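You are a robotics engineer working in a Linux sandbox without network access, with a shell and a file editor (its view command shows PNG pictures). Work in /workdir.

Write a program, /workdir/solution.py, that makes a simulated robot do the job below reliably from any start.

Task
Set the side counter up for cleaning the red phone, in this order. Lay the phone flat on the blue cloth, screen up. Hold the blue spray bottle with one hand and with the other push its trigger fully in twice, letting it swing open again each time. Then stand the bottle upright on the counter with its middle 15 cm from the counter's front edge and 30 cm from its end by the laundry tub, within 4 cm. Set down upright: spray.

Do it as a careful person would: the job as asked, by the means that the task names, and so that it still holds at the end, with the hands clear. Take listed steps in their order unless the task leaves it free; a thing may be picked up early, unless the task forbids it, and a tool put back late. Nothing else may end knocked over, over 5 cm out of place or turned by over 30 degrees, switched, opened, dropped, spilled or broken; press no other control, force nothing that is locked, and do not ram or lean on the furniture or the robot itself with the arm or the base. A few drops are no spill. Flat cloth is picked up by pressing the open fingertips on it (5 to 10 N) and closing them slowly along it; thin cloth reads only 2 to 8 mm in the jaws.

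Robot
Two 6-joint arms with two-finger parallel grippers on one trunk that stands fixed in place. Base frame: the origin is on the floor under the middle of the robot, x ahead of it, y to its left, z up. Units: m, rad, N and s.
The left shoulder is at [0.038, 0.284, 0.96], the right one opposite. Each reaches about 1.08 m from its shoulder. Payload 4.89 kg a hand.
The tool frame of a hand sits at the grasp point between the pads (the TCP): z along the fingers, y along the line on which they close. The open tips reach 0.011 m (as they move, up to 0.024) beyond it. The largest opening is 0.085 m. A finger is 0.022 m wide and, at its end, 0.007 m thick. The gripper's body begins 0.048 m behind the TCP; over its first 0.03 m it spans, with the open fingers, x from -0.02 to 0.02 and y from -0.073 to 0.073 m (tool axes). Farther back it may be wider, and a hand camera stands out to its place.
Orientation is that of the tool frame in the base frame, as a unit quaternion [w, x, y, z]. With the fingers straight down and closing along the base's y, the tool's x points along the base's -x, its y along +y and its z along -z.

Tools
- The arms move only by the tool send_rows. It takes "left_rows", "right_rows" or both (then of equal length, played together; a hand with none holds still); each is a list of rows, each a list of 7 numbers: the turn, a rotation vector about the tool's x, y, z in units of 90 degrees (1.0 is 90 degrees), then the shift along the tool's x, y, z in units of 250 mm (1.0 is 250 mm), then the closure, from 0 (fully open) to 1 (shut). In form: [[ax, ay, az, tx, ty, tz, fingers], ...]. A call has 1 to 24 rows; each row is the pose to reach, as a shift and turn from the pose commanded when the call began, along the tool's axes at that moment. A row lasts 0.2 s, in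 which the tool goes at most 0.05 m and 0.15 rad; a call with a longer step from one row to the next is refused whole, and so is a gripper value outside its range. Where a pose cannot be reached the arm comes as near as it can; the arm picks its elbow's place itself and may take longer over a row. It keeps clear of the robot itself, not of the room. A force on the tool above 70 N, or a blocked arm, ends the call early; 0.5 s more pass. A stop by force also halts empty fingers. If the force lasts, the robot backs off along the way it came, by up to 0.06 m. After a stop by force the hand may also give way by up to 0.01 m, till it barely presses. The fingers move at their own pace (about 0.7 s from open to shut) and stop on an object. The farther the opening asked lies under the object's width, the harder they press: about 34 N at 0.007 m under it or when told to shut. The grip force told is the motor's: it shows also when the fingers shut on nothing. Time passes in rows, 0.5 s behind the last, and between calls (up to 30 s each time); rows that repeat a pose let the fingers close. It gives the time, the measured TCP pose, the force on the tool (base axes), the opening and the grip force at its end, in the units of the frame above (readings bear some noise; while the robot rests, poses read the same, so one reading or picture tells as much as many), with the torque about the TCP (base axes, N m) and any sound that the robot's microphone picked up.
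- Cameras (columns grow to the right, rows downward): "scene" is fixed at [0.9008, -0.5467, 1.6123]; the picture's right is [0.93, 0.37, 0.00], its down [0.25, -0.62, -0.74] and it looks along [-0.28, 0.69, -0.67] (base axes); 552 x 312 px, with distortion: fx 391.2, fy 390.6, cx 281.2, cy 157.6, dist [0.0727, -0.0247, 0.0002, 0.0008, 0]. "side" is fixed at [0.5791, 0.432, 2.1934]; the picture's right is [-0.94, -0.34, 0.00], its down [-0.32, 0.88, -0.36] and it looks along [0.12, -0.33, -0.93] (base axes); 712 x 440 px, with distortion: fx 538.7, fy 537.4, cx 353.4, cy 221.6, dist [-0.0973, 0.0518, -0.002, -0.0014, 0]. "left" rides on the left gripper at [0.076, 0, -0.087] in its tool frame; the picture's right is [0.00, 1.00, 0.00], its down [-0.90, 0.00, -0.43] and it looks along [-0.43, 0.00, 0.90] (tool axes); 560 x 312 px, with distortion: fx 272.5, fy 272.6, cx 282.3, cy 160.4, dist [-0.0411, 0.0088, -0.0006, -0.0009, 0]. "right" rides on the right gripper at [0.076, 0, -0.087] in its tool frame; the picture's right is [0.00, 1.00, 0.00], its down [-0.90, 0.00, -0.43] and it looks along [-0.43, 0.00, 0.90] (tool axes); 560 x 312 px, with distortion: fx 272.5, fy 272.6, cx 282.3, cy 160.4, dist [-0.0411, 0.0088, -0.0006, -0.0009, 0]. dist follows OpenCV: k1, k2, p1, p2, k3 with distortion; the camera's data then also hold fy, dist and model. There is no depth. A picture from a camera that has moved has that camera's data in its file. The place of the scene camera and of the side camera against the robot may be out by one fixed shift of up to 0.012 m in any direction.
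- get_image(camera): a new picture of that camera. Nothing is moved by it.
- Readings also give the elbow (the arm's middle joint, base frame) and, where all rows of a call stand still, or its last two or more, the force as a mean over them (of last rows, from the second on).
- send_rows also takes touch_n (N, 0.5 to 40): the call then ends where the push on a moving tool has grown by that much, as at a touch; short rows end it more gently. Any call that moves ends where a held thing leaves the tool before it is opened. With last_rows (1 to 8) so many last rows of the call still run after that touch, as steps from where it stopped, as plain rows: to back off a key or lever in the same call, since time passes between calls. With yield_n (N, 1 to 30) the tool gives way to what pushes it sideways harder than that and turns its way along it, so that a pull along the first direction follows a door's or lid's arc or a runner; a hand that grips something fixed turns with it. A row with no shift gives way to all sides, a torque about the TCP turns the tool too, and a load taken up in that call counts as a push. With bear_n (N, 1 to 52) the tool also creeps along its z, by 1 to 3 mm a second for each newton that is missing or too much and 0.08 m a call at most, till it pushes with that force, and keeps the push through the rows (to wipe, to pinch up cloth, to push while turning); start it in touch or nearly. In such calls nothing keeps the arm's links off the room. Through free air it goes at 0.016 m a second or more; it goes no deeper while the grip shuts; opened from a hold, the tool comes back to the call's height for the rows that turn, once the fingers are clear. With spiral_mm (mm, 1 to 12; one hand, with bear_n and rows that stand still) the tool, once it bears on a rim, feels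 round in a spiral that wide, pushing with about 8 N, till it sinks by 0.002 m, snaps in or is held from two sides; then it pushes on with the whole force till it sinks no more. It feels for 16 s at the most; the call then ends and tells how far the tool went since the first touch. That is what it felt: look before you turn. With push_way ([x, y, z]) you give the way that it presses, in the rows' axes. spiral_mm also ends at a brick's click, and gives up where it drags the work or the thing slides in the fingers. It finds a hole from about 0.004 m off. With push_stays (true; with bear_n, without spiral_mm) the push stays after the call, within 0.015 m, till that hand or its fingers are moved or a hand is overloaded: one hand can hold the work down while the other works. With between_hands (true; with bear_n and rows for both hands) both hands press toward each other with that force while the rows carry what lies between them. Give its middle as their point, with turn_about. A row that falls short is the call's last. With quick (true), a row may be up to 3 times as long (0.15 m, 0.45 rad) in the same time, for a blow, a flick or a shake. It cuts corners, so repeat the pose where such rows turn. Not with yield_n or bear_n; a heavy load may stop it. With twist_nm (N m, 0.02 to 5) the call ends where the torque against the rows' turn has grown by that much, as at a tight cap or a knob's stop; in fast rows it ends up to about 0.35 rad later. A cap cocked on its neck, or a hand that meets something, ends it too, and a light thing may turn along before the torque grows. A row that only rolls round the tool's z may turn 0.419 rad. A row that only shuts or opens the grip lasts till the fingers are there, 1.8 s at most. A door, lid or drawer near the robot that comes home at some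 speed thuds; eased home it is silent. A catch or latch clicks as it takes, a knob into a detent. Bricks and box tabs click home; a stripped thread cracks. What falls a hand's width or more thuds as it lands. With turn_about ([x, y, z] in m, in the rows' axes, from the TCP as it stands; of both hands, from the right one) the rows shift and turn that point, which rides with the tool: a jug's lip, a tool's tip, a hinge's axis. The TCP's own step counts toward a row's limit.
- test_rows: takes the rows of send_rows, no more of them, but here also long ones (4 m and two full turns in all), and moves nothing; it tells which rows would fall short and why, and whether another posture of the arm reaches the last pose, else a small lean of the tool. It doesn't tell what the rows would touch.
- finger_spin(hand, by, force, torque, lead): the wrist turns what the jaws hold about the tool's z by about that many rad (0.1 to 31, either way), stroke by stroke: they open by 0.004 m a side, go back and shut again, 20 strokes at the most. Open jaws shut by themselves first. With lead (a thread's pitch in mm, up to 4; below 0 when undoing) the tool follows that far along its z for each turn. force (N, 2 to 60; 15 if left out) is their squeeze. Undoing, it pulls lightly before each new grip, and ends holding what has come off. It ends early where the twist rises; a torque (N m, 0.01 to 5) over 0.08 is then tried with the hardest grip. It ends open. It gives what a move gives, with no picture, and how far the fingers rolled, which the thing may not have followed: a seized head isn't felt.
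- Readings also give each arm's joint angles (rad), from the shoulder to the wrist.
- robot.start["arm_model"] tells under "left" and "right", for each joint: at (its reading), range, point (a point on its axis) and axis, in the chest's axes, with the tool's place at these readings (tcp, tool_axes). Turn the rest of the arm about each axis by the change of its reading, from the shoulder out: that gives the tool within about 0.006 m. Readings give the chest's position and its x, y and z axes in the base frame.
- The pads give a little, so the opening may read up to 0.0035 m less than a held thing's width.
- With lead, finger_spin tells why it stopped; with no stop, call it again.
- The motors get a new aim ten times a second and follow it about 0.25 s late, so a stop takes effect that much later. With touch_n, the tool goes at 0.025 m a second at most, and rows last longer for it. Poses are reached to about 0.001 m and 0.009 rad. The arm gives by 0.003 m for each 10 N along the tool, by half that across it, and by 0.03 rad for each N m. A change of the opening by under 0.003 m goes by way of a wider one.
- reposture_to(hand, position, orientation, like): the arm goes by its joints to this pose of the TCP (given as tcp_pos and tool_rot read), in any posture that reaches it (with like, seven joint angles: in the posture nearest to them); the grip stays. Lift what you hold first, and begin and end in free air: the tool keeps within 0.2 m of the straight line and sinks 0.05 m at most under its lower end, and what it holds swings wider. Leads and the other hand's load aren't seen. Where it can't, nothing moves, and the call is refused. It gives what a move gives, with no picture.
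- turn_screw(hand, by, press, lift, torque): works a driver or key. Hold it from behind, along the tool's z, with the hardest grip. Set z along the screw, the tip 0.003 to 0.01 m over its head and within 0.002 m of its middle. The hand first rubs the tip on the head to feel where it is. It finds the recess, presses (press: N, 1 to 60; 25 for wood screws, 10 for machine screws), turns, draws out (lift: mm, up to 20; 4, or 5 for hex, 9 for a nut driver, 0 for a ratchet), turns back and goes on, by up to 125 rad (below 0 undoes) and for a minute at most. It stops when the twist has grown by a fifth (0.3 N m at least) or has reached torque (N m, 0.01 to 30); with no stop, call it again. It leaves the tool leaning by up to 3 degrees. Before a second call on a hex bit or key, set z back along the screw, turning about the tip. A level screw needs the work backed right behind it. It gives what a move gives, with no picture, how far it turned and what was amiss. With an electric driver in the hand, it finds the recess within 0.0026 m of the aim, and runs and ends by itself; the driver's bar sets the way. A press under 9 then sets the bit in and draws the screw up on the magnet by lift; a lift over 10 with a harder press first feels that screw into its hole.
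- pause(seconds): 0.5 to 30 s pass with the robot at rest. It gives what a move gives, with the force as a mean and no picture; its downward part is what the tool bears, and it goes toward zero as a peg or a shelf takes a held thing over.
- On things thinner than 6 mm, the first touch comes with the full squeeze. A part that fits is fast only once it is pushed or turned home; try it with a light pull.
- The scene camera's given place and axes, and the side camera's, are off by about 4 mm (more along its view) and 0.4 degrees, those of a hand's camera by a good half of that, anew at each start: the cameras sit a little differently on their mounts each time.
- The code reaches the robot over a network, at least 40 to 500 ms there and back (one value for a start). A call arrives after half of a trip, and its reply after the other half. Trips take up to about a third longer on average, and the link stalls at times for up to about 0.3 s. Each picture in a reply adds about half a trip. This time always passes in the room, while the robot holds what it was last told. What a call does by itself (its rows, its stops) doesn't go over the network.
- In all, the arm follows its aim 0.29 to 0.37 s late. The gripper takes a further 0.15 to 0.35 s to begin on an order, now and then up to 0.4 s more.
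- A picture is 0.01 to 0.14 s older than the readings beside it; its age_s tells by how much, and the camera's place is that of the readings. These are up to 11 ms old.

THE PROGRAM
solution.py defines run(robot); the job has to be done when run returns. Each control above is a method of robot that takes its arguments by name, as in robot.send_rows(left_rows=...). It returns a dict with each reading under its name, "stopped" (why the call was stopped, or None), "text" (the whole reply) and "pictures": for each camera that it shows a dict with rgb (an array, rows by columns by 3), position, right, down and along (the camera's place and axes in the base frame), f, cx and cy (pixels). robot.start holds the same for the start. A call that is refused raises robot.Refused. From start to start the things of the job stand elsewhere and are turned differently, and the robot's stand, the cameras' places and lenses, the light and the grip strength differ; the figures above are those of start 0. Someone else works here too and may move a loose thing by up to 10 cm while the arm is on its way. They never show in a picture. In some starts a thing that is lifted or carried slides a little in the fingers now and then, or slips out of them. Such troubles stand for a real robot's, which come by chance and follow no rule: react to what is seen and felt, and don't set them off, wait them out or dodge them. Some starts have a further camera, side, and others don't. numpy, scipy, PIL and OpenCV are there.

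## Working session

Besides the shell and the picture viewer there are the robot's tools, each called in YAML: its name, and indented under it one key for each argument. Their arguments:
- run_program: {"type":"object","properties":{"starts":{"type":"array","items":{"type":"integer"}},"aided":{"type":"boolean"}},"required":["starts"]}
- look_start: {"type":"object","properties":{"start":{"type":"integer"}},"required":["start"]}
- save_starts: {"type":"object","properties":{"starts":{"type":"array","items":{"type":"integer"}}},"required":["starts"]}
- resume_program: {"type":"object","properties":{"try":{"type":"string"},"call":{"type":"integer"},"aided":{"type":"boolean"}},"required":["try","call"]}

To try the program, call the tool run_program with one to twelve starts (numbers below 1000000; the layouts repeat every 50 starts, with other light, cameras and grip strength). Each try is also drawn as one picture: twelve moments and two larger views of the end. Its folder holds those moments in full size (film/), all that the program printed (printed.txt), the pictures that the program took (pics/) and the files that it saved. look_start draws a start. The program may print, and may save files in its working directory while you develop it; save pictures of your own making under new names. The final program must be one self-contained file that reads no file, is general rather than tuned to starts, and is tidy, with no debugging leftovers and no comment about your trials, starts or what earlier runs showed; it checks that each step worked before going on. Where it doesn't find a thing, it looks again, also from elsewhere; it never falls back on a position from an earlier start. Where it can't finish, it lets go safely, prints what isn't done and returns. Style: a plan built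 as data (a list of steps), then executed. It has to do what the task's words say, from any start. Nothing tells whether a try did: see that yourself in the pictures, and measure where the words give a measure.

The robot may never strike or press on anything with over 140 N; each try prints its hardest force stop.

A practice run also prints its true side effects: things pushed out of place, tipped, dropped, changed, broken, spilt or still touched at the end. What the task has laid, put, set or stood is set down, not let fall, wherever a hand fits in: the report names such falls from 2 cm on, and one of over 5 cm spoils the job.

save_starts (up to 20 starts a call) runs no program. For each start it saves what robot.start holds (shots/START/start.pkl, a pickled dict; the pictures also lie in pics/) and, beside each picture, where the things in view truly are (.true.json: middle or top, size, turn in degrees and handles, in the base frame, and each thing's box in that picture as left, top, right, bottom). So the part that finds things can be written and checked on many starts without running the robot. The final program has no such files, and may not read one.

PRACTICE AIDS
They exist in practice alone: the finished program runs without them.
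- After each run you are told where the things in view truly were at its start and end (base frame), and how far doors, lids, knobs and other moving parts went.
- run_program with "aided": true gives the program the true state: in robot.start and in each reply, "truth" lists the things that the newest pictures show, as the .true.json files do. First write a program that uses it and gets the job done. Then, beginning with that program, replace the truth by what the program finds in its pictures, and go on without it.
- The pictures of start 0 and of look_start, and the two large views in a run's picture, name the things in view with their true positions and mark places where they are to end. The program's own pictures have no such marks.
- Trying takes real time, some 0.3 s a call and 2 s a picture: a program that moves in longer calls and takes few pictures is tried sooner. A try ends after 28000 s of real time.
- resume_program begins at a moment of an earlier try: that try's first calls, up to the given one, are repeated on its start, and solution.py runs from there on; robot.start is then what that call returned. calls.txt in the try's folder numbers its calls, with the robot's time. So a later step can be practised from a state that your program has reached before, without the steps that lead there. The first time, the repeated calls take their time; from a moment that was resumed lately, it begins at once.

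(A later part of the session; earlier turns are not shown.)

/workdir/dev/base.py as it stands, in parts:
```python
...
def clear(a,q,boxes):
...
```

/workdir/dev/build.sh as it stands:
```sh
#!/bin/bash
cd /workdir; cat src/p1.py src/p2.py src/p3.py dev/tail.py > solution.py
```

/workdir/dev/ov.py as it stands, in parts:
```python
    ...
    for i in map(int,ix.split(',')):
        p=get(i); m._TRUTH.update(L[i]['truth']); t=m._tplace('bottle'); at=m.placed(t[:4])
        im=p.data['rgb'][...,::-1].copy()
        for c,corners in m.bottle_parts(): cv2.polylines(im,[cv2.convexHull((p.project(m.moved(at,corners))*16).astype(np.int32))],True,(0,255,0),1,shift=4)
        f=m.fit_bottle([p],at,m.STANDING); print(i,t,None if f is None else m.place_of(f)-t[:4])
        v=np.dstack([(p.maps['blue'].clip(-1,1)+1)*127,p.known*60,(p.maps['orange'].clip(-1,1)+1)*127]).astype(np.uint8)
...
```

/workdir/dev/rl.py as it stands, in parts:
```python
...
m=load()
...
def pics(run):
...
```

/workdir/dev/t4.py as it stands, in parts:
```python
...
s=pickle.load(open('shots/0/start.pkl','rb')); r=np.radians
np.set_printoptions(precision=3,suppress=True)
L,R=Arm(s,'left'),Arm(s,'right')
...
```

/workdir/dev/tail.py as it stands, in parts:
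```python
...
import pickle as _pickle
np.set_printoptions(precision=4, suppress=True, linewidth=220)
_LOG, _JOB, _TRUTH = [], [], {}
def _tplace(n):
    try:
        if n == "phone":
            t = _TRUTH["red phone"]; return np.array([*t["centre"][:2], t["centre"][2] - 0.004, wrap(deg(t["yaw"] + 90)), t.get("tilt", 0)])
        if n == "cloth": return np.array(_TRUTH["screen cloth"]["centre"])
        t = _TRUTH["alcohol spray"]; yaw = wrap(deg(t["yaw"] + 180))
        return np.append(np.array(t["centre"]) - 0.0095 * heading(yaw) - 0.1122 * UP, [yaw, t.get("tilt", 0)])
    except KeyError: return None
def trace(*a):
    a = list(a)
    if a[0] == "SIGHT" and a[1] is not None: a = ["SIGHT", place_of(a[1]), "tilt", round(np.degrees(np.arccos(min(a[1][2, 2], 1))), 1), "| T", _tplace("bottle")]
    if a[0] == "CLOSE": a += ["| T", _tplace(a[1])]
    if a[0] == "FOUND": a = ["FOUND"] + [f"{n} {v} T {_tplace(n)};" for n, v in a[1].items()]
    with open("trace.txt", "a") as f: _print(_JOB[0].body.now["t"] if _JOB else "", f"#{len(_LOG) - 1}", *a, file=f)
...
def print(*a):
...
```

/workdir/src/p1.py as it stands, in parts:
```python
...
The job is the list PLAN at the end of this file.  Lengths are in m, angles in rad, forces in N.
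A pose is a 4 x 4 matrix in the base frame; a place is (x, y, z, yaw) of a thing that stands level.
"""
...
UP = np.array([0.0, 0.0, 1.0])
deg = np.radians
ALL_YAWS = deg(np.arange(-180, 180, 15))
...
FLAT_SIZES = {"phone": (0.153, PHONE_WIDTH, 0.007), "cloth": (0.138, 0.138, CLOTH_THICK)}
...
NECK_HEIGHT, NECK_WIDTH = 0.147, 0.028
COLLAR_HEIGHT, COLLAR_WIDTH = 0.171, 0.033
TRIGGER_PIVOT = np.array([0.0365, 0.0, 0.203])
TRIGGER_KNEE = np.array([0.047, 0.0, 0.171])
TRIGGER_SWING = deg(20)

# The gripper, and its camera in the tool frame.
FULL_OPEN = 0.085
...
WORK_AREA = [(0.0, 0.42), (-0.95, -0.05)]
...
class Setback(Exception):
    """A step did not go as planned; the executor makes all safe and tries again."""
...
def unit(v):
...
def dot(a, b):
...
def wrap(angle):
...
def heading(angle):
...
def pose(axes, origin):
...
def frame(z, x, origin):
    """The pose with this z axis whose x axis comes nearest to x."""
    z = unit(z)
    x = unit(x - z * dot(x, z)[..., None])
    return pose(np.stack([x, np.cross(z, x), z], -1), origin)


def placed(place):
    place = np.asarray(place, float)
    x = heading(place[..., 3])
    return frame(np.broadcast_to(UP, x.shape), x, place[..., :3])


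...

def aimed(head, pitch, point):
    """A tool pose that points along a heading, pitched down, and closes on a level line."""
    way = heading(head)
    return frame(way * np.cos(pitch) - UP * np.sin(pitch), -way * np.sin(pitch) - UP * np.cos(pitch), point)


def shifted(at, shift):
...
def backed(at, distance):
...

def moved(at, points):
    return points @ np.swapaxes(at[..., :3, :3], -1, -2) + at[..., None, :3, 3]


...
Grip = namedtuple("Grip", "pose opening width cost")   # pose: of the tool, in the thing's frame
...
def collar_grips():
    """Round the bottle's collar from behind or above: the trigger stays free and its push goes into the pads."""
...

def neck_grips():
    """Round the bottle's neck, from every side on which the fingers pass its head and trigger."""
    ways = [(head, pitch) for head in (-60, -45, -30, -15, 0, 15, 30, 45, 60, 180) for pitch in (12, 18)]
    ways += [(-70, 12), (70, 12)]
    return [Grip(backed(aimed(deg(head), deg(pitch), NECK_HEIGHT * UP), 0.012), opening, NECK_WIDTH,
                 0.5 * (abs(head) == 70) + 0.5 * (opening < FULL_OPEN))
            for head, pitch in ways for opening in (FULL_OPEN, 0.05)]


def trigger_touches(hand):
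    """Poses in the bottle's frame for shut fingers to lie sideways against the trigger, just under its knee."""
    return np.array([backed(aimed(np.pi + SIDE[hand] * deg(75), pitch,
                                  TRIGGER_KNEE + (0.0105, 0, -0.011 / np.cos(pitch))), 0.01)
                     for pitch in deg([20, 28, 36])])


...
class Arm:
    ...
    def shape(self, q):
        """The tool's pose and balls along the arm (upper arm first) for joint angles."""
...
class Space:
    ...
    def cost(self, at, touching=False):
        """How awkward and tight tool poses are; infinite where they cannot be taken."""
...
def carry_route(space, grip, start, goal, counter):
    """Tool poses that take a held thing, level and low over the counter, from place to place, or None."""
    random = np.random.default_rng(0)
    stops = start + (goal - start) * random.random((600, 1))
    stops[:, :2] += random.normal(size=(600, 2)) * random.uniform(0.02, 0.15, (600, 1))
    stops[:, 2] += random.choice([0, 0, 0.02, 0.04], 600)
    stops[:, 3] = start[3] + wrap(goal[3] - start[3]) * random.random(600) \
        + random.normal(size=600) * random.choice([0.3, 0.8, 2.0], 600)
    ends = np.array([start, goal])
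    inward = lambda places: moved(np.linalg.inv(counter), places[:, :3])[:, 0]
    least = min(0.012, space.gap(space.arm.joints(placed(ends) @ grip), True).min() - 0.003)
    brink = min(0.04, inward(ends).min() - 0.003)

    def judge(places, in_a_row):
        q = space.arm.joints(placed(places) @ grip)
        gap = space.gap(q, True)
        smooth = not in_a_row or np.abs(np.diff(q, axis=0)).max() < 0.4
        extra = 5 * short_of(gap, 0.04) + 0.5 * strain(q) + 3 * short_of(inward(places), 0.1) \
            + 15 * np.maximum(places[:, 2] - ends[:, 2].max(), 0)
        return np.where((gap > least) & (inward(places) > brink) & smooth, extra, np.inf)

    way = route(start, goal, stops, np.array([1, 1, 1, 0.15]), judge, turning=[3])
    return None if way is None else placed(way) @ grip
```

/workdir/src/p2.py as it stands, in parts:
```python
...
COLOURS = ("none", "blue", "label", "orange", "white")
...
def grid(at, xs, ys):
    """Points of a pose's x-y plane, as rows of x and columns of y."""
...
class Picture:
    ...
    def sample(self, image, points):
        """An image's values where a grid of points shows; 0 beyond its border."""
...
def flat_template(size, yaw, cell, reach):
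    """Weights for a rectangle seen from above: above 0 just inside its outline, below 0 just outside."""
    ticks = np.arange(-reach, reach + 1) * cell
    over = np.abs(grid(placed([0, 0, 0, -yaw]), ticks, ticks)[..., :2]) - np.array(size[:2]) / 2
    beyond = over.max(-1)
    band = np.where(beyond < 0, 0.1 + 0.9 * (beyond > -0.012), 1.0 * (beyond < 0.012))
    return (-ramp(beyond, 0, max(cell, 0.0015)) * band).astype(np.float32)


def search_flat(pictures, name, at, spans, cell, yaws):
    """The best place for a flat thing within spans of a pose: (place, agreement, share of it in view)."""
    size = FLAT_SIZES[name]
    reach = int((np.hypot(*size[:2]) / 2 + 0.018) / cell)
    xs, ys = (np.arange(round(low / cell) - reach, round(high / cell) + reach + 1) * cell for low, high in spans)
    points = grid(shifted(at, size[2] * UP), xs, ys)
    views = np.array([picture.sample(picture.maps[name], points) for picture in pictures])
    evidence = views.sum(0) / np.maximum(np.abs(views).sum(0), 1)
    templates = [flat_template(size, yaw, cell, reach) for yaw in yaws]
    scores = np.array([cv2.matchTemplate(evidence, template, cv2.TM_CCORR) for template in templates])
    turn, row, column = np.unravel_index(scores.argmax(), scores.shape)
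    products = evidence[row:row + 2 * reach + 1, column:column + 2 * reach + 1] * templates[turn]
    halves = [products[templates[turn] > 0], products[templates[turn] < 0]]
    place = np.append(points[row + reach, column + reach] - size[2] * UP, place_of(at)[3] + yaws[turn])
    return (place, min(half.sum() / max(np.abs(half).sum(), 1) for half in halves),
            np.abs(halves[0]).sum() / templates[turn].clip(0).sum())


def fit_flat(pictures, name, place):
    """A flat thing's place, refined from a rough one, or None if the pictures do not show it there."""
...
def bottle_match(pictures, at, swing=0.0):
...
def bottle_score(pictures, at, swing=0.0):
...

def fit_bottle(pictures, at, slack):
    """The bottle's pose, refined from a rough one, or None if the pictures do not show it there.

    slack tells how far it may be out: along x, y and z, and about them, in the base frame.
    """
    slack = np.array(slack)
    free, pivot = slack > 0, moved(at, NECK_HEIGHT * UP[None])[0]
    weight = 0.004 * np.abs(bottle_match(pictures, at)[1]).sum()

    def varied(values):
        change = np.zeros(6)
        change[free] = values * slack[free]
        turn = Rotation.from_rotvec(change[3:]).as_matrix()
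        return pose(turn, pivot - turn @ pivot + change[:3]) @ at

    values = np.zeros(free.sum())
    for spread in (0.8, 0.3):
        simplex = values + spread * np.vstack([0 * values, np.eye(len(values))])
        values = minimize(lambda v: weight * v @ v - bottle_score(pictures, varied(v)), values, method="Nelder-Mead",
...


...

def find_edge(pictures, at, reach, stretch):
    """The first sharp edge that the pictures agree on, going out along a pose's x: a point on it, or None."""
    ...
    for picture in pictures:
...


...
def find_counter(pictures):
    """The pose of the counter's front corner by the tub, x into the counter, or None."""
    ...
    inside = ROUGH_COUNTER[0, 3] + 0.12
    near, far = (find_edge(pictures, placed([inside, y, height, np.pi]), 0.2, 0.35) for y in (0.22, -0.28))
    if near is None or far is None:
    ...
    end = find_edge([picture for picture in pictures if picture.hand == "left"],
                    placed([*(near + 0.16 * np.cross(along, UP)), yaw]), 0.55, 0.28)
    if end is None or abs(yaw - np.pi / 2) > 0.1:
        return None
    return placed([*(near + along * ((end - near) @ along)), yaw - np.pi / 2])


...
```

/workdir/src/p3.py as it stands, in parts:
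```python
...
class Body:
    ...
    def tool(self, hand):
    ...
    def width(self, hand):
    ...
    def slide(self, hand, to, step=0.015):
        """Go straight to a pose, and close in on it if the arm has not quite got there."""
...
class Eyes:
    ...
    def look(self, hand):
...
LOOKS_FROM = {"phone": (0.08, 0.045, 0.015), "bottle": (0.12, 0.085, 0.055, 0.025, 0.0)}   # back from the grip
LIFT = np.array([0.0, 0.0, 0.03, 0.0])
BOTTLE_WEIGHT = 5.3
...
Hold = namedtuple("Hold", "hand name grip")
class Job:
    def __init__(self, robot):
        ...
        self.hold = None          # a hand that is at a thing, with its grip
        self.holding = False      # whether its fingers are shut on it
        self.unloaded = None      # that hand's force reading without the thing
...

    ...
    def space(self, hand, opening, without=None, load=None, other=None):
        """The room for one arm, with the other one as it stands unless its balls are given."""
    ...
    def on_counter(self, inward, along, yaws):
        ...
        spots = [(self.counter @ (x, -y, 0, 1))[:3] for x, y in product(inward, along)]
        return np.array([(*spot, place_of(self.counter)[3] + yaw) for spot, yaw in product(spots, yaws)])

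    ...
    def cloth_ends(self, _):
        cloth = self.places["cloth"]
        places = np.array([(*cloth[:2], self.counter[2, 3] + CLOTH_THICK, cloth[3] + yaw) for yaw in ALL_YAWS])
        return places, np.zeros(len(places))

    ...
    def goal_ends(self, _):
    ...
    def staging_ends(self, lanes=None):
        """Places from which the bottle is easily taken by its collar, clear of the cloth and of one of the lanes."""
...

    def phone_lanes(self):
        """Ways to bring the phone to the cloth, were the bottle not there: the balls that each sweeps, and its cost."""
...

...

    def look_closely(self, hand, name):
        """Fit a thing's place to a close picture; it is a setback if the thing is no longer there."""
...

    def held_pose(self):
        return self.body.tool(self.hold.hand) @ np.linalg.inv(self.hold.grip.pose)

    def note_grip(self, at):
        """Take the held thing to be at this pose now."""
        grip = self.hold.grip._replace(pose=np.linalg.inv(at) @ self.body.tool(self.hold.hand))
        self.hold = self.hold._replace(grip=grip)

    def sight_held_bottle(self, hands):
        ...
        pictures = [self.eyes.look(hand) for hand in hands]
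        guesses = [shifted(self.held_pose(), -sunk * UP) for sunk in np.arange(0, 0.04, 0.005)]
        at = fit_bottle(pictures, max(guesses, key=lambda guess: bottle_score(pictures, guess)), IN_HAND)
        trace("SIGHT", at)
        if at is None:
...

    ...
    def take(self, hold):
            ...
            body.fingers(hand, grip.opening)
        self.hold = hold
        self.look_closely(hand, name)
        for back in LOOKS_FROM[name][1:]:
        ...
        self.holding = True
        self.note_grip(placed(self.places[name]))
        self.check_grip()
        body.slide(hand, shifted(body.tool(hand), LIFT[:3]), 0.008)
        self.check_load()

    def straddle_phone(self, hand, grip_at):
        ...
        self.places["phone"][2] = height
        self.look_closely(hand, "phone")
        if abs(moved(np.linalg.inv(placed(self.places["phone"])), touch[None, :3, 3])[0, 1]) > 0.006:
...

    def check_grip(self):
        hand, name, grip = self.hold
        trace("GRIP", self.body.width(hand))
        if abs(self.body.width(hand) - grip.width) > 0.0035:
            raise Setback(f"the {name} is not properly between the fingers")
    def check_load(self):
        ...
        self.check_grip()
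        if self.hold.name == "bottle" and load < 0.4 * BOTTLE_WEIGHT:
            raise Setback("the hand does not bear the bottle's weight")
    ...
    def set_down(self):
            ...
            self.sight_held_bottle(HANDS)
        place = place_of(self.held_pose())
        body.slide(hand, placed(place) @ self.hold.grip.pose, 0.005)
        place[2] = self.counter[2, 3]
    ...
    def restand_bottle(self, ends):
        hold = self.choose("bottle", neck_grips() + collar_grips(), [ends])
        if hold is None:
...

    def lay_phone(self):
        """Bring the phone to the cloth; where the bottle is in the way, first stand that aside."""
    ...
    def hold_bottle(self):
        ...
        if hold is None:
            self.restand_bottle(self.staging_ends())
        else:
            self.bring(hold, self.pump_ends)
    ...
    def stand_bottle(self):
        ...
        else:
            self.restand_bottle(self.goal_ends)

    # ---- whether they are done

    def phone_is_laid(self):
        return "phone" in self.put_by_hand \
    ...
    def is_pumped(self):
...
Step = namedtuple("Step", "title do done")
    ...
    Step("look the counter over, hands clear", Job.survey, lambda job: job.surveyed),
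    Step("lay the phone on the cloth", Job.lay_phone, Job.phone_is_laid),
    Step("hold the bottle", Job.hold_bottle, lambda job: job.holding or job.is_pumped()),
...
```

```bash
cd /workdir && export OMP_NUM_THREADS=1 OPENBLAS_NUM_THREADS=1 && cp -r src dev/old/src_v2 && cat > dev/edit1.py <<'EOF'
def sub(s,a,b,n=1):
    assert s.count(a)>=1,a
    assert n==0 or s.count(a)==n,(a,s.count(a))
    return s.replace(a,b)
def between(s,a,b,new):
    i=s.index(a); j=s.index(b,i); return s[:i]+new+s[j:]
EOF
python - <<'EOF'
import sys; sys.path.insert(0,'dev')
from edit1 import *
s=open('src/p1.py').read()
s=sub(s,'''A pose is a 4 x 4 matrix in the base frame; a place is (x, y, z, yaw) of a thing that stands level.''',
'''A pose is a 4 x 4 matrix in the base frame.  A place is (x, y, z, yaw, lean): z is the height of the thing's
lowest point, and lean, about its own x axis, is 0 except for a bottle that has fallen.''')
s=between(s,'def placed(place):','def aimed(','''def turned(origin, yaw):
    return frame(UP, heading(yaw), origin)


ROUGH_COUNTER = turned([0.6, 0.5, 0.9], 0.0)   # where to start looking for that corner


def rise(lean):
    """How far the middle of the bottle's base is over its lowest point when it leans."""
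    return 0.0245 * np.abs(np.sin(lean)) + 0.071 * np.maximum(-np.cos(lean), 0)


def placed(place):
    x, y, z, yaw, lean = np.moveaxis(np.asarray(place, float), -1, 0)
    up = np.cos(lean)[..., None] * UP - np.sin(lean)[..., None] * heading(yaw + np.pi / 2)
    return frame(up, heading(yaw), np.stack([x, y, z + rise(lean)], -1))


def place_of(at):
    lean = np.arctan2(at[2, 1], at[2, 2])
    return np.array([*at[:2, 3], at[2, 3] - rise(lean), np.arctan2(at[1, 0], at[0, 0]), lean])


''')
s=sub(s,'''def moved(at, points):''','''def pivoted(at, point, turn):
    matrix = turn.as_matrix()
    return pose(matrix, point - matrix @ point) @ at


def moved(at, points):''')
s=sub(s,'''COLLAR_HEIGHT, COLLAR_WIDTH = 0.171, 0.033
''','''COLLAR_HEIGHT, COLLAR_WIDTH = 0.171, 0.033
HEAD_HEIGHT, HEAD_WIDTH = 0.207, 0.024
''')
s=between(s,'def neck_grips():','def trigger_touches','''def head_grips():
    """On the flat sides of the bottle's head, from the front."""
    return [Grip(backed(aimed(np.pi, pitch, HEAD_HEIGHT * UP), 0.019), opening, HEAD_WIDTH,
                 0.5 + 0.5 * (opening < FULL_OPEN))
            for pitch in deg(np.arange(20, 81, 15)) for opening in (FULL_OPEN, 0.05)]


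def neck_grips():
    """Round the bottle's neck; least liked from its broad side, toward which it tips easily."""
    return [Grip(backed(aimed(head, pitch, NECK_HEIGHT * UP), 0.01), opening, NECK_WIDTH,
                 1 + 2 * np.sin(head) ** 2 + 0.5 * (opening < FULL_OPEN))
            for head in deg([-60, -45, -30, -15, 15, 30, 45, 60, 180]) for pitch in deg([4, 12, 18])
            for opening in (FULL_OPEN, 0.05)]


def broadside_grips():
    """Round the neck with one finger inside the trigger: for a bottle that lies, or has no other side free."""
    rolls = [np.eye(4), np.diag([-1.0, -1, 1, 1])]
    return [Grip(backed(aimed(side * (np.pi / 2 + skew), pitch, NECK_HEIGHT * UP), 0.012 + 0.02 * abs(skew)) @ roll,
                 0.044, NECK_WIDTH + 0.004 * abs(pitch), 3.5 + 2 * pitch ** 2 + 3 * abs(skew))
            for side, skew, pitch, roll in product((1, -1), deg([-15, 0, 15]), deg([-25, -10, 5, 20, 35]), rolls)]


''')
s=sub(s,'''    ends = np.array([start, goal])
    inward''','''    stops[:, 4] = start[4] * random.uniform(-0.3, 1.3, 600).clip(0, 1)
    ends = np.array([start, goal])
    inward''')
s=sub(s,'np.array([1, 1, 1, 0.15]), judge','np.array([1, 1, 1, 0.15, 0.2]), judge')
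s=sub(s,'take a held thing, level and low over','take a held thing, low over')
open('src/p1.py','w').write(s)

s=open('src/p2.py').read()
s=sub(s,'grid(placed([0, 0, 0, -yaw]), ticks','grid(turned(np.zeros(3), -yaw), ticks')
s=sub(s,'''place = np.append(points[row + reach, column + reach] - size[2] * UP, place_of(at)[3] + yaws[turn])''','''place = np.array([*(points[row + reach, column + reach] - size[2] * UP), place_of(at)[3] + yaws[turn], 0])''')
s=between(s,'def fit_bottle(','def find_edge(','''def shows_bottle(pictures, at):
    colours, evidence = bottle_match(pictures, at)
    blue, orange = (evidence[colours == COLOURS.index(colour)] for colour in ("blue", "orange"))
    trace("Q", ("bottle", round(float(blue.sum() / max(np.abs(blue).sum(), 1)), 2), round(float(orange.sum() / max(np.abs(orange).sum(), 1)), 2), int(np.abs(blue).sum()), int(np.abs(orange).sum())))
    return blue.sum() > 0.6 * np.abs(blue).sum() + 100 and orange.sum() > -0.2 * np.abs(orange).sum()


# How far a rough pose of the bottle may be out: along x, y and z, and in lean, pitch and yaw.
STANDING = np.array([0.007, 0.007, 0.0015, 0, 0, 0.15])
FALLEN = np.array([0.01, 0.01, 0.004, 0.1, 0, 0.12])
IN_HAND = np.array([0.005, 0.005, 0.008, 0.06, 0.06, 0.08])


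def fit_bottle(pictures, guesses, slack):
    """The bottle's pose, refined from the best of some guesses, or None if the pictures do not show it there."""
    at = max(guesses, key=lambda guess: bottle_score(pictures, guess))
    free, neck = slack > 0, moved(at, NECK_HEIGHT * UP[None])[0]
    facing = Rotation.from_rotvec(place_of(at)[3] * UP)
    weight = 0.004 * np.abs(bottle_match(pictures, at)[1]).sum()

    def varied(values):
        change = np.zeros(6)
        change[free] = values * slack[free]
        return shifted(pivoted(at, neck, facing * Rotation.from_euler("xyz", change[3:]) * facing.inv()), change[:3])

    values = np.zeros(free.sum())
    for spread in (0.8, 0.3):
        simplex = values + spread * np.vstack([0 * values, np.eye(len(values))])
        values = minimize(lambda v: weight * v @ v - bottle_score(pictures, varied(v)), values, method="Nelder-Mead",
                          options={"initial_simplex": simplex, "xatol": 0.04, "fatol": np.inf, "maxfev": 400}).x
    return varied(values) if shows_bottle(pictures, varied(values)) and np.abs(values).max() < 3 else None


def find_bottle(pictures, counter):
    """Where the bottle stands or lies: roughly from its colours, then exactly from its shape.  None if not seen."""
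    points = grid(counter, *(np.arange(low, high, 0.004) for low, high in WORK_AREA))

    def spot(marks, blur):
        votes = sum(picture.sample(picture.maps[colour], points + height * UP)
                    for picture in pictures for colour, height in marks)
        votes = cv2.GaussianBlur(votes, (0, 0), blur)
        return votes.max(), points[np.unravel_index(votes.argmax(), votes.shape)]

    foot = spot([("blue", 0.085), ("blue", 0.11), ("blue", 0.13), ("blue", 0.15), ("orange", COLLAR_HEIGHT)], 1.5)[1]
    shoulder = max((spot([("blue", height)], 5) for height in (0.03, 0.05, 0.07, 0.09)), key=lambda pair: pair[0])[1]
    leaning = placed([(*shoulder, yaw, side * lean)
                      for yaw, side, lean in product(ALL_YAWS, (1, -1), deg([20, 38, 56, 75, 95]))])
    standing = fit_bottle(pictures, turned(foot, ALL_YAWS), STANDING)
    fallen = fit_bottle(pictures, shifted(leaning, -0.092 * leaning[:, :3, 2] * (1, 1, 0)), FALLEN)
    if fallen is not None and abs(place_of(fallen)[4]) > UPRIGHT \\
            and (standing is None or bottle_score(pictures, fallen) > bottle_score(pictures, standing)):
        return place_of(fallen)
    return None if standing is None else place_of(standing)


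''')
s=sub(s,'placed([inside, y, height, np.pi])','turned([inside, y, height], np.pi)')
s=sub(s,'placed([*(near + 0.16 * np.cross(along, UP)), yaw])','turned(near + 0.16 * np.cross(along, UP), yaw)')
s=sub(s,'placed([*(near + along * ((end - near) @ along)), yaw - np.pi / 2])','turned(near + along * ((end - near) @ along), yaw - np.pi / 2)')
open('src/p2.py','w').write(s)

s=open('src/p1.py').read()
s=sub(s,'''TRIGGER_SWING = deg(20)
''','''TRIGGER_SWING = deg(20)
UPRIGHT = deg(8)
''')
s=sub(s,'''    x = unit(x - z * dot(x, z)[..., None])
    return pose(np.stack([x, np.cross(z, x), z], -1), origin)''','''    x = unit(x - z * dot(x, z)[..., None])
    return pose(np.stack(np.broadcast_arrays(x, np.cross(z, x), z), -1), origin)''')
open('src/p1.py','w').write(s)

s=open('src/p3.py').read()
s=sub(s,'LIFT = np.array([0.0, 0.0, 0.03, 0.0])','LIFT = np.array([0.0, 0.0, 0.03, 0.0, 0.0])')
s=sub(s,'place_of(self.counter)[3] + yaw) for spot','place_of(self.counter)[3] + yaw, 0) for spot')
s=sub(s,'cloth[3] + yaw) for yaw in ALL_YAWS])','cloth[3] + yaw, 0) for yaw in ALL_YAWS])')
s=sub(s,'''return grip.cost + space.cost(at, True) \\''','''return grip.cost + space.cost(at, name == "phone") \\''')
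s=between(s,'    def look_closely(','    def held_pose(','''    def look_closely(self):
        """Fit the place of the thing to be taken to a new close picture; it is a setback if it is no longer there."""
        hand, name, _ = self.hold
        before = self.places[name]
        self.approach.append(self.eyes.look(hand))
        if name in FLAT_SIZES:
            place = fit_flat(self.approach[-1:], name, before)
        else:
            guess = placed([*before[:2], self.counter[2, 3], *before[3:]])
            at = fit_bottle(self.approach, [guess], STANDING if self.bottle_stands() else FALLEN)
            place = place_of(at) if at is not None and shows_bottle(self.approach[-1:], at) else None
        trace("CLOSE", name, place)
        if place is None or np.linalg.norm(place[:2] - before[:2]) > 0.02:
            raise Setback(f"the {name} is not where it was")
        self.places[name] = place

''')
s=sub(s,'self.look_closely(hand, name)','self.look_closely()',2)
s=sub(s,'self.look_closely(hand, "phone")','self.look_closely()')
s=sub(s,'''        self.hold = hold
        self.look''','''        self.hold, self.approach = hold, []
        self.look''')
s=sub(s,'''        self.holding = False      # whether''','''        self.approach = []        # that hand's pictures on its way in
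        self.holding = False      # whether''')
s=sub(s,'''        guesses = [shifted(self.held_pose(), -sunk * UP) for sunk in np.arange(0, 0.04, 0.005)]
        at = fit_bottle(pictures, max(guesses, key=lambda guess: bottle_score(pictures, guess)), IN_HAND)
''','''        tool = self.body.tool(self.hold.hand)
        pinch = backed(tool, -0.012)[:3, 3]
        guesses = [shifted(pivoted(self.held_pose(), pinch, Rotation.from_rotvec(swung * tool[:3, 1])), -sunk * UP)
                   for swung, sunk in product(deg(np.arange(-18, 19, 6)), np.arange(0, 0.04, 0.005))]
        at = fit_bottle(pictures, guesses, IN_HAND)
''')
s=sub(s,'''        self.note_grip(placed(self.places[name]))
        self.check_grip()
''','''        self.check_grip(0.006)
        self.note_grip(placed(self.places[name]))
''')
s=sub(s,'''        """Take the held thing to be at this pose now."""
        grip = self.hold.grip._replace(pose=np.linalg.inv(at) @ self.body.tool(self.hold.hand))
        self.hold = self.hold._replace(grip=grip)
''','''        """Take the held thing to be at this pose now, and as wide as the fingers read."""
        hand, name, grip = self.hold
        grip = grip._replace(pose=np.linalg.inv(at) @ self.body.tool(hand), width=self.body.width(hand))
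        self.hold = Hold(hand, name, grip)
''')
s=sub(s,'''    def check_grip(self):''','''    def check_grip(self, tolerance=0.0035):''')
s=sub(s,'grip.width) > 0.0035:','grip.width) > tolerance:')
s=sub(s,'''if self.hold.name == "bottle" and load <''','''if self.hold.name == "bottle" and self.held_pose()[2, 2] > np.cos(UPRIGHT) and load <''')
s=sub(s,'''        place = place_of(self.held_pose())
        body.slide(hand, placed(place)''','''        place = np.append(place_of(self.held_pose())[:4], 0)
        body.slide(hand, placed(place)''')
s=sub(s,'neck_grips() + collar_grips(), [ends])','collar_grips() + head_grips() + neck_grips() + broadside_grips(), [ends])')
s=sub(s,'''    def phone_lanes(''','''    def next_ends(self):
        """Where to stand the bottle: in its place if that is due and in reach, else where it is easily taken."""
        places, costs = self.staging_ends()(None)
        if self.is_pumped():
            goals, free = self.goal_ends(None)
            places, costs = np.vstack([goals, places]), np.concatenate([free, costs + 4])
        return lambda _: (places, costs)

    def phone_lanes(''')
s=sub(s,'''            self.restand_bottle(self.staging_ends())
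''','''            self.restand_bottle(self.next_ends())
''')
s=sub(s,'''            self.restand_bottle(self.goal_ends)
''','''            self.restand_bottle(self.next_ends())
''')
s=sub(s,'''    def lay_phone(self):''','''    def raise_bottle(self):
        self.restand_bottle(self.next_ends())

    def lay_phone(self):''')
s=sub(s,'''    def phone_is_laid(self):''','''    def bottle_stands(self):
        return "bottle" in self.places and abs(self.places["bottle"][4]) < UPRIGHT

    def phone_is_laid(self):''')
s=sub(s,'''    Step("lay the phone''','''    Step("stand the bottle up if it has fallen", Job.raise_bottle, Job.bottle_stands),
    Step("lay the phone''')
open('src/p3.py','w').write(s)

s=open('dev/tail.py').read()
s=between(s,'def _tplace','def trace','''def _tpose():
    t, g = _TRUTH["alcohol spray"], _TRUTH.get("alcohol spray trigger")
    c = np.array(t["centre"]); yaw = wrap(deg(t["yaw"] + 180))
    if t.get("tilt", 0) < 1.5 or g is None: return turned(c - 0.0095 * heading(yaw) - 0.1122 * UP, yaw)
    R = Rotation.align_vectors([g["axis"], unit(np.array(g["pivot"]) - c)], [(0, 1, 0), unit([0.027, 0, 0.0908])])[0].as_matrix()
    return pose(R, c - R @ [0.0095, 0, 0.1122])
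def _tplace(n):
    try:
        if n == "phone":
            t = _TRUTH["red phone"]; return np.array([*t["centre"][:2], t["centre"][2] - 0.004, wrap(deg(t["yaw"] + 90)), deg(t.get("tilt", 0))])
        if n == "cloth": return np.array(_TRUTH["screen cloth"]["centre"])
        return place_of(_tpose())
    except KeyError: return None
''')
s=sub(s,'precision=4','precision=3')
open('dev/tail.py','w').write(s)
EOF
dev/build.sh; python - <<'EOF'
import sys; sys.path.insert(0,'dev')
from rl import *
import time
Q=[]
m.trace=lambda *a: Q.append(a[1][1:])
for d in sorted(glob.glob('runs/00[4567]*')):
    L,get,b,first=pics(d[5:]); C=m.find_counter(first)
    groups=[list(range(6))]
    if d.endswith('007_start0'): groups+=[[51,52],[53,54,55,56],list(range(57,63)),list(range(63,69)),[40,41],[42,43,44,45]]
    for g in groups:
        for i in g: m._TRUTH.update(L[i]['truth'])
        Q.clear(); t=time.time(); p=m.find_bottle([get(i) for i in g],C); T=m._tplace('bottle')
        print(d[5:],g[0],f'{time.time()-t:.1f}s',T,None if p is None else m.wrap(p-T),Q)
EOF
```

```text
004_start1 0 4.4s [0.887 0.078 0.896 0.82  0.   ] [-0.004 -0.002  0.002  0.004  0.   ] [(0.87, 0.78, 2798, 1557), (0.64, -0.12, 2683, 585)]
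004_start4 0 5.3s [0.915 0.066 0.896 2.234 0.   ] [ 0.003  0.001 -0.003  0.035  0.   ] [(0.84, 0.85, 2691, 2333), (0.83, 0.83, 2648, 2257)]
005_start10 0 5.5s [ 0.91   0.046  0.896 -0.471 -0.   ] [ 0.002 -0.002 -0.003 -0.009  0.   ] [(0.93, 0.73, 2603, 1198), (0.94, 0.69, 2602, 1240)]
005_start11 0 4.6s [ 0.932 -0.079  0.896 -0.576 -0.   ] [ 0.001 -0.001  0.003 -0.018  0.   ] [(0.95, 0.76, 2752, 1284), (0.74, -0.07, 2572, 809)]
005_start2 0 4.7s [ 0.879  0.262  0.896 -0.244 -0.   ] [-0.    -0.002 -0.     0.021  0.   ] [(0.92, 0.77, 4670, 1547), (0.93, 0.72, 4681, 1561)]
005_start5 0 5.5s [ 0.99   0.021  0.896 -1.571 -0.   ] [-0.001 -0.001  0.     0.053  0.   ] [(0.95, 0.76, 2667, 2264), (0.94, 0.77, 2650, 2230)]
005_start6 0 5.3s [0.884 0.033 0.896 0.803 0.   ] [-0.    -0.001  0.    -0.026  0.   ] [(0.82, 0.74, 2783, 1431), (0.83, 0.77, 2764, 1409)]
005_start7 0 5.5s [0.898 0.027 0.896 1.815 0.   ] [ 0.001  0.    -0.001  0.017  0.   ] [(0.9, 0.9, 2854, 2470), (0.89, 0.88, 2856, 2502)]
005_start8 0 3.8s [ 0.828 -0.019  0.896  1.239  0.   ] [ 0.001  0.    -0.001  0.01   0.   ] [(0.86, 0.86, 3713, 3721), (0.87, 0.86, 3674, 3678)]
005_start9 0 4.1s [0.937 0.056 0.896 0.436 0.   ] [ 0.001 -0.002 -0.004 -0.017  0.   ] [(0.89, 0.62, 2462, 1174), (0.9, 0.6, 2469, 1179)]
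006_start0 0 4.6s [ 0.734 -0.052  0.896  0.349  0.   ] [-0.002 -0.002  0.003  0.012  0.   ] [(0.89, 0.85, 6773, 4383), (0.77, 0.32, 7045, 4122)]
006_start1 0 2.9s [0.887 0.078 0.896 0.82  0.   ] [-0.003 -0.002  0.001  0.025  0.   ] [(0.88, 0.79, 2800, 1642), (0.62, -0.05, 2717, 612)]
007_start0 0 3.9s [ 0.734 -0.052  0.896  0.349  0.   ] [-0.002 -0.002  0.004  0.01   0.   ] [(0.89, 0.84, 6721, 4396), (0.65, -0.23, 6871, 4027)]
007_start0 51 1.0s [0.779 0.149 0.897 1.369 1.652] None [(0.0, 0.0, 0, 0), (0.6, 0.13, 206, 236)]
007_start0 53 2.3s [0.779 0.149 0.897 1.369 1.652] None [(-1.0, -1.0, 642, 164), (0.3, -0.03, 1675, 1545)]
007_start0 57 3.1s [0.779 0.149 0.897 1.369 1.652] None [(-1.0, 0.03, 1484, 1377), (0.29, -0.01, 2618, 2521)]
007_start0 63 2.9s [0.779 0.149 0.897 1.369 1.652] None [(-1.0, -0.2, 955, 119), (0.36, -0.08, 2919, 2724)]
007_start0 40 1.1s [0.768 0.136 0.896 0.908 0.   ] [-0.001 -0.002  0.004 -0.004  0.   ] [(0.87, 0.75, 3448, 1628), (0.58, -1.0, 1999, 476)]
007_start0 42 2.1s [0.768 0.136 0.896 0.908 0.   ] [-0.003 -0.002  0.004  0.01   0.   ] [(0.81, 0.63, 3392, 1607), (0.84, 0.7, 3343, 1544)]
007_start2 0 3.2s [ 0.879  0.262  0.896 -0.244 -0.   ] [-0.    -0.002 -0.     0.008  0.   ] [(0.92, 0.75, 4668, 1574), (0.94, 0.69, 4689, 1609)]
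007_start5 0 3.2s [ 0.99   0.021  0.896 -1.571 -0.   ] [-0.002 -0.002  0.001  0.063  0.   ] [(0.94, 0.77, 2673, 2252), (0.94, 0.78, 2657, 2231)]
007_start7 0 3.6s [0.898 0.027 0.896 1.815 0.   ] [ 0.     0.001 -0.    -0.019  0.   ] [(0.9, 0.89, 2865, 2484), (0.87, 0.82, 2900, 2546)]
```

```bash
cd /workdir && export OMP_NUM_THREADS=1 OPENBLAS_NUM_THREADS=1 && sed -i 's/at=m.placed(t\[:4\])/at=m.placed(t)/; s/f=m.fit_bottle(\[p\],at,m.STANDING)/f=m.fit_bottle([p],[at],m.FALLEN)/; s/m.place_of(f)-t\[:4\]/m.place_of(f)-t/' dev/ov.py && python dev/ov.py 007_start0:53,54,55 && python - <<'EOF'
import sys; sys.path.insert(0,'dev')
from rl import *
import cv2
m.trace=lambda *a: print(a)
L,get,b,first=pics('007_start0'); C=m.find_counter(first); P=[get(i) for i in (53,54,55,56)]
m._TRUTH.update(L[55]['truth']); T=m._tpose(); print(m.moved(T,np.array([[0,0,0.092]])))
points = m.grid(C, *(np.arange(low, high, 0.004) for low, high in m.WORK_AREA))
for h in (0.03,0.05,0.07,0.09):
    v=cv2.GaussianBlur(sum(p.sample(p.maps['blue'],points+h*m.UP) for p in P),(0,0),5); print(h,v.max(),points[np.unravel_index(v.argmax(),v.shape)])
print(m.bottle_score(P,T), m.place_of(m.fit_bottle(P,[T],m.FALLEN)))
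EOF
```

```text
53 [0.779 0.149 0.897 1.369 1.652] None
54 [0.779 0.149 0.897 1.369 1.652] [ 0.002  0.002  0.003 -0.01   0.02 ]
55 [0.779 0.149 0.897 1.369 1.652] None
('Q', ('cloth', 0.86, 0.67))
('Q', ('cloth', 0.96, 0.94))
('Q', ('cloth', 0.91, 0.71))
('Q', ('cloth', 0.96, 0.94))
('Q', ('cloth', 0.73, 0.65))
('Q', ('cloth', 0.95, 0.92))
[[0.868 0.131 0.92 ]]
0.03 1.1551293 [0.784 0.143 0.901]
0.05 0.4585896 [0.772 0.143 0.901]
0.07 -0.69551766 [0.76  0.139 0.901]
0.09 -1.2192892 [1.016 0.3   0.901]
('Q', ('bottle', 0.69, 0.69, 1446, 1381))
3122.265 [0.776 0.151 0.902 1.351 1.674]
```

View /workdir/dev/m1.png

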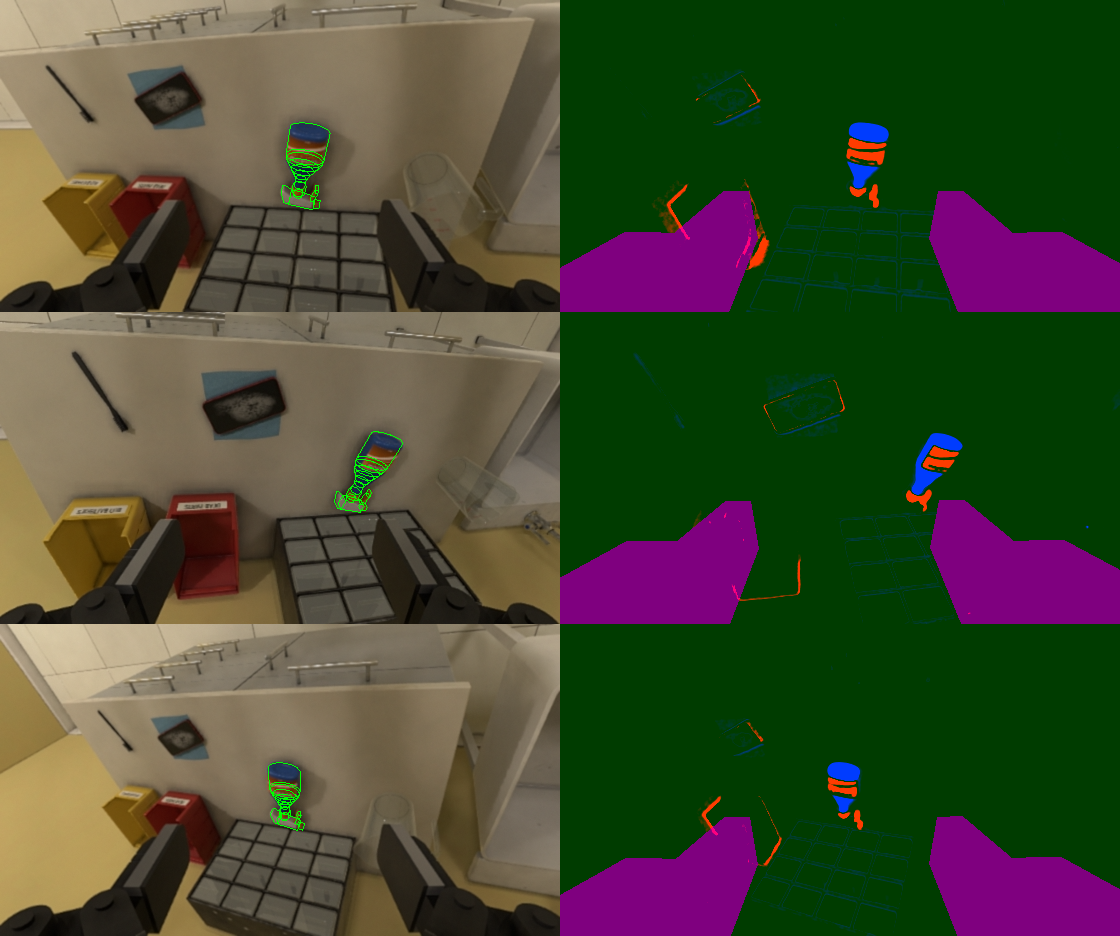

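```bash
cd /workdir && export OMP_NUM_THREADS=1 OPENBLAS_NUM_THREADS=1 && python - <<'EOF'
import sys; sys.path.insert(0,'dev')
from rl import *
import cv2
m.trace=lambda *a: None
out=[]
for run,i,side in (('007_start0',53,1),('007_start0',57,1),('007_start5',16,1),('007_start0',46,1),('007_start0',32,1),('007_start0',6,1)):
    L,get,b,first=pics(run); p=get(i); m._TRUTH.update(L[i]['truth']); T=m._tpose()
    # unroll the body's surface
    zs=np.arange(0,0.165,0.0005)[::-1]; an=np.radians(np.arange(0,360,2))
    body=np.array([(0.0, 0.041, 0.0245), (0.071, 0.0422, 0.0252), (0.08, 0.0412, 0.025), (0.095, 0.0345, 0.021),(0.11, 0.0265, 0.018), (0.125, 0.018, 0.0168), (0.139, 0.0126, 0.0126), (0.162, 0.0126, 0.0126)])
    a=np.interp(zs,body[:,0],body[:,1])[:,None]; bb=np.interp(zs,body[:,0],body[:,2])[:,None]
    pts=np.stack([a*np.cos(an),bb*np.sin(an),zs[:,None]+0*an],-1); n=np.stack([np.cos(an)/a,np.sin(an)/bb,0*pts[...,0]],-1)@T[:3,:3].T
    W=m.moved(T,pts); vis=(m.dot(n,p.eye-W)>0)
    im=p.sample(p.data['rgb'],W)[...,::-1]*vis[...,None]; im=np.ascontiguousarray(im.astype(np.uint8))
    for z in np.arange(0.01,0.165,0.01): im[int((0.1645-z)/0.0005),:6 if round(z*100)%5 else 20]=255
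    out.append(im)
cv2.imwrite('dev/m1.png',np.hstack(out))
EOF
```

```text
(no output)
```

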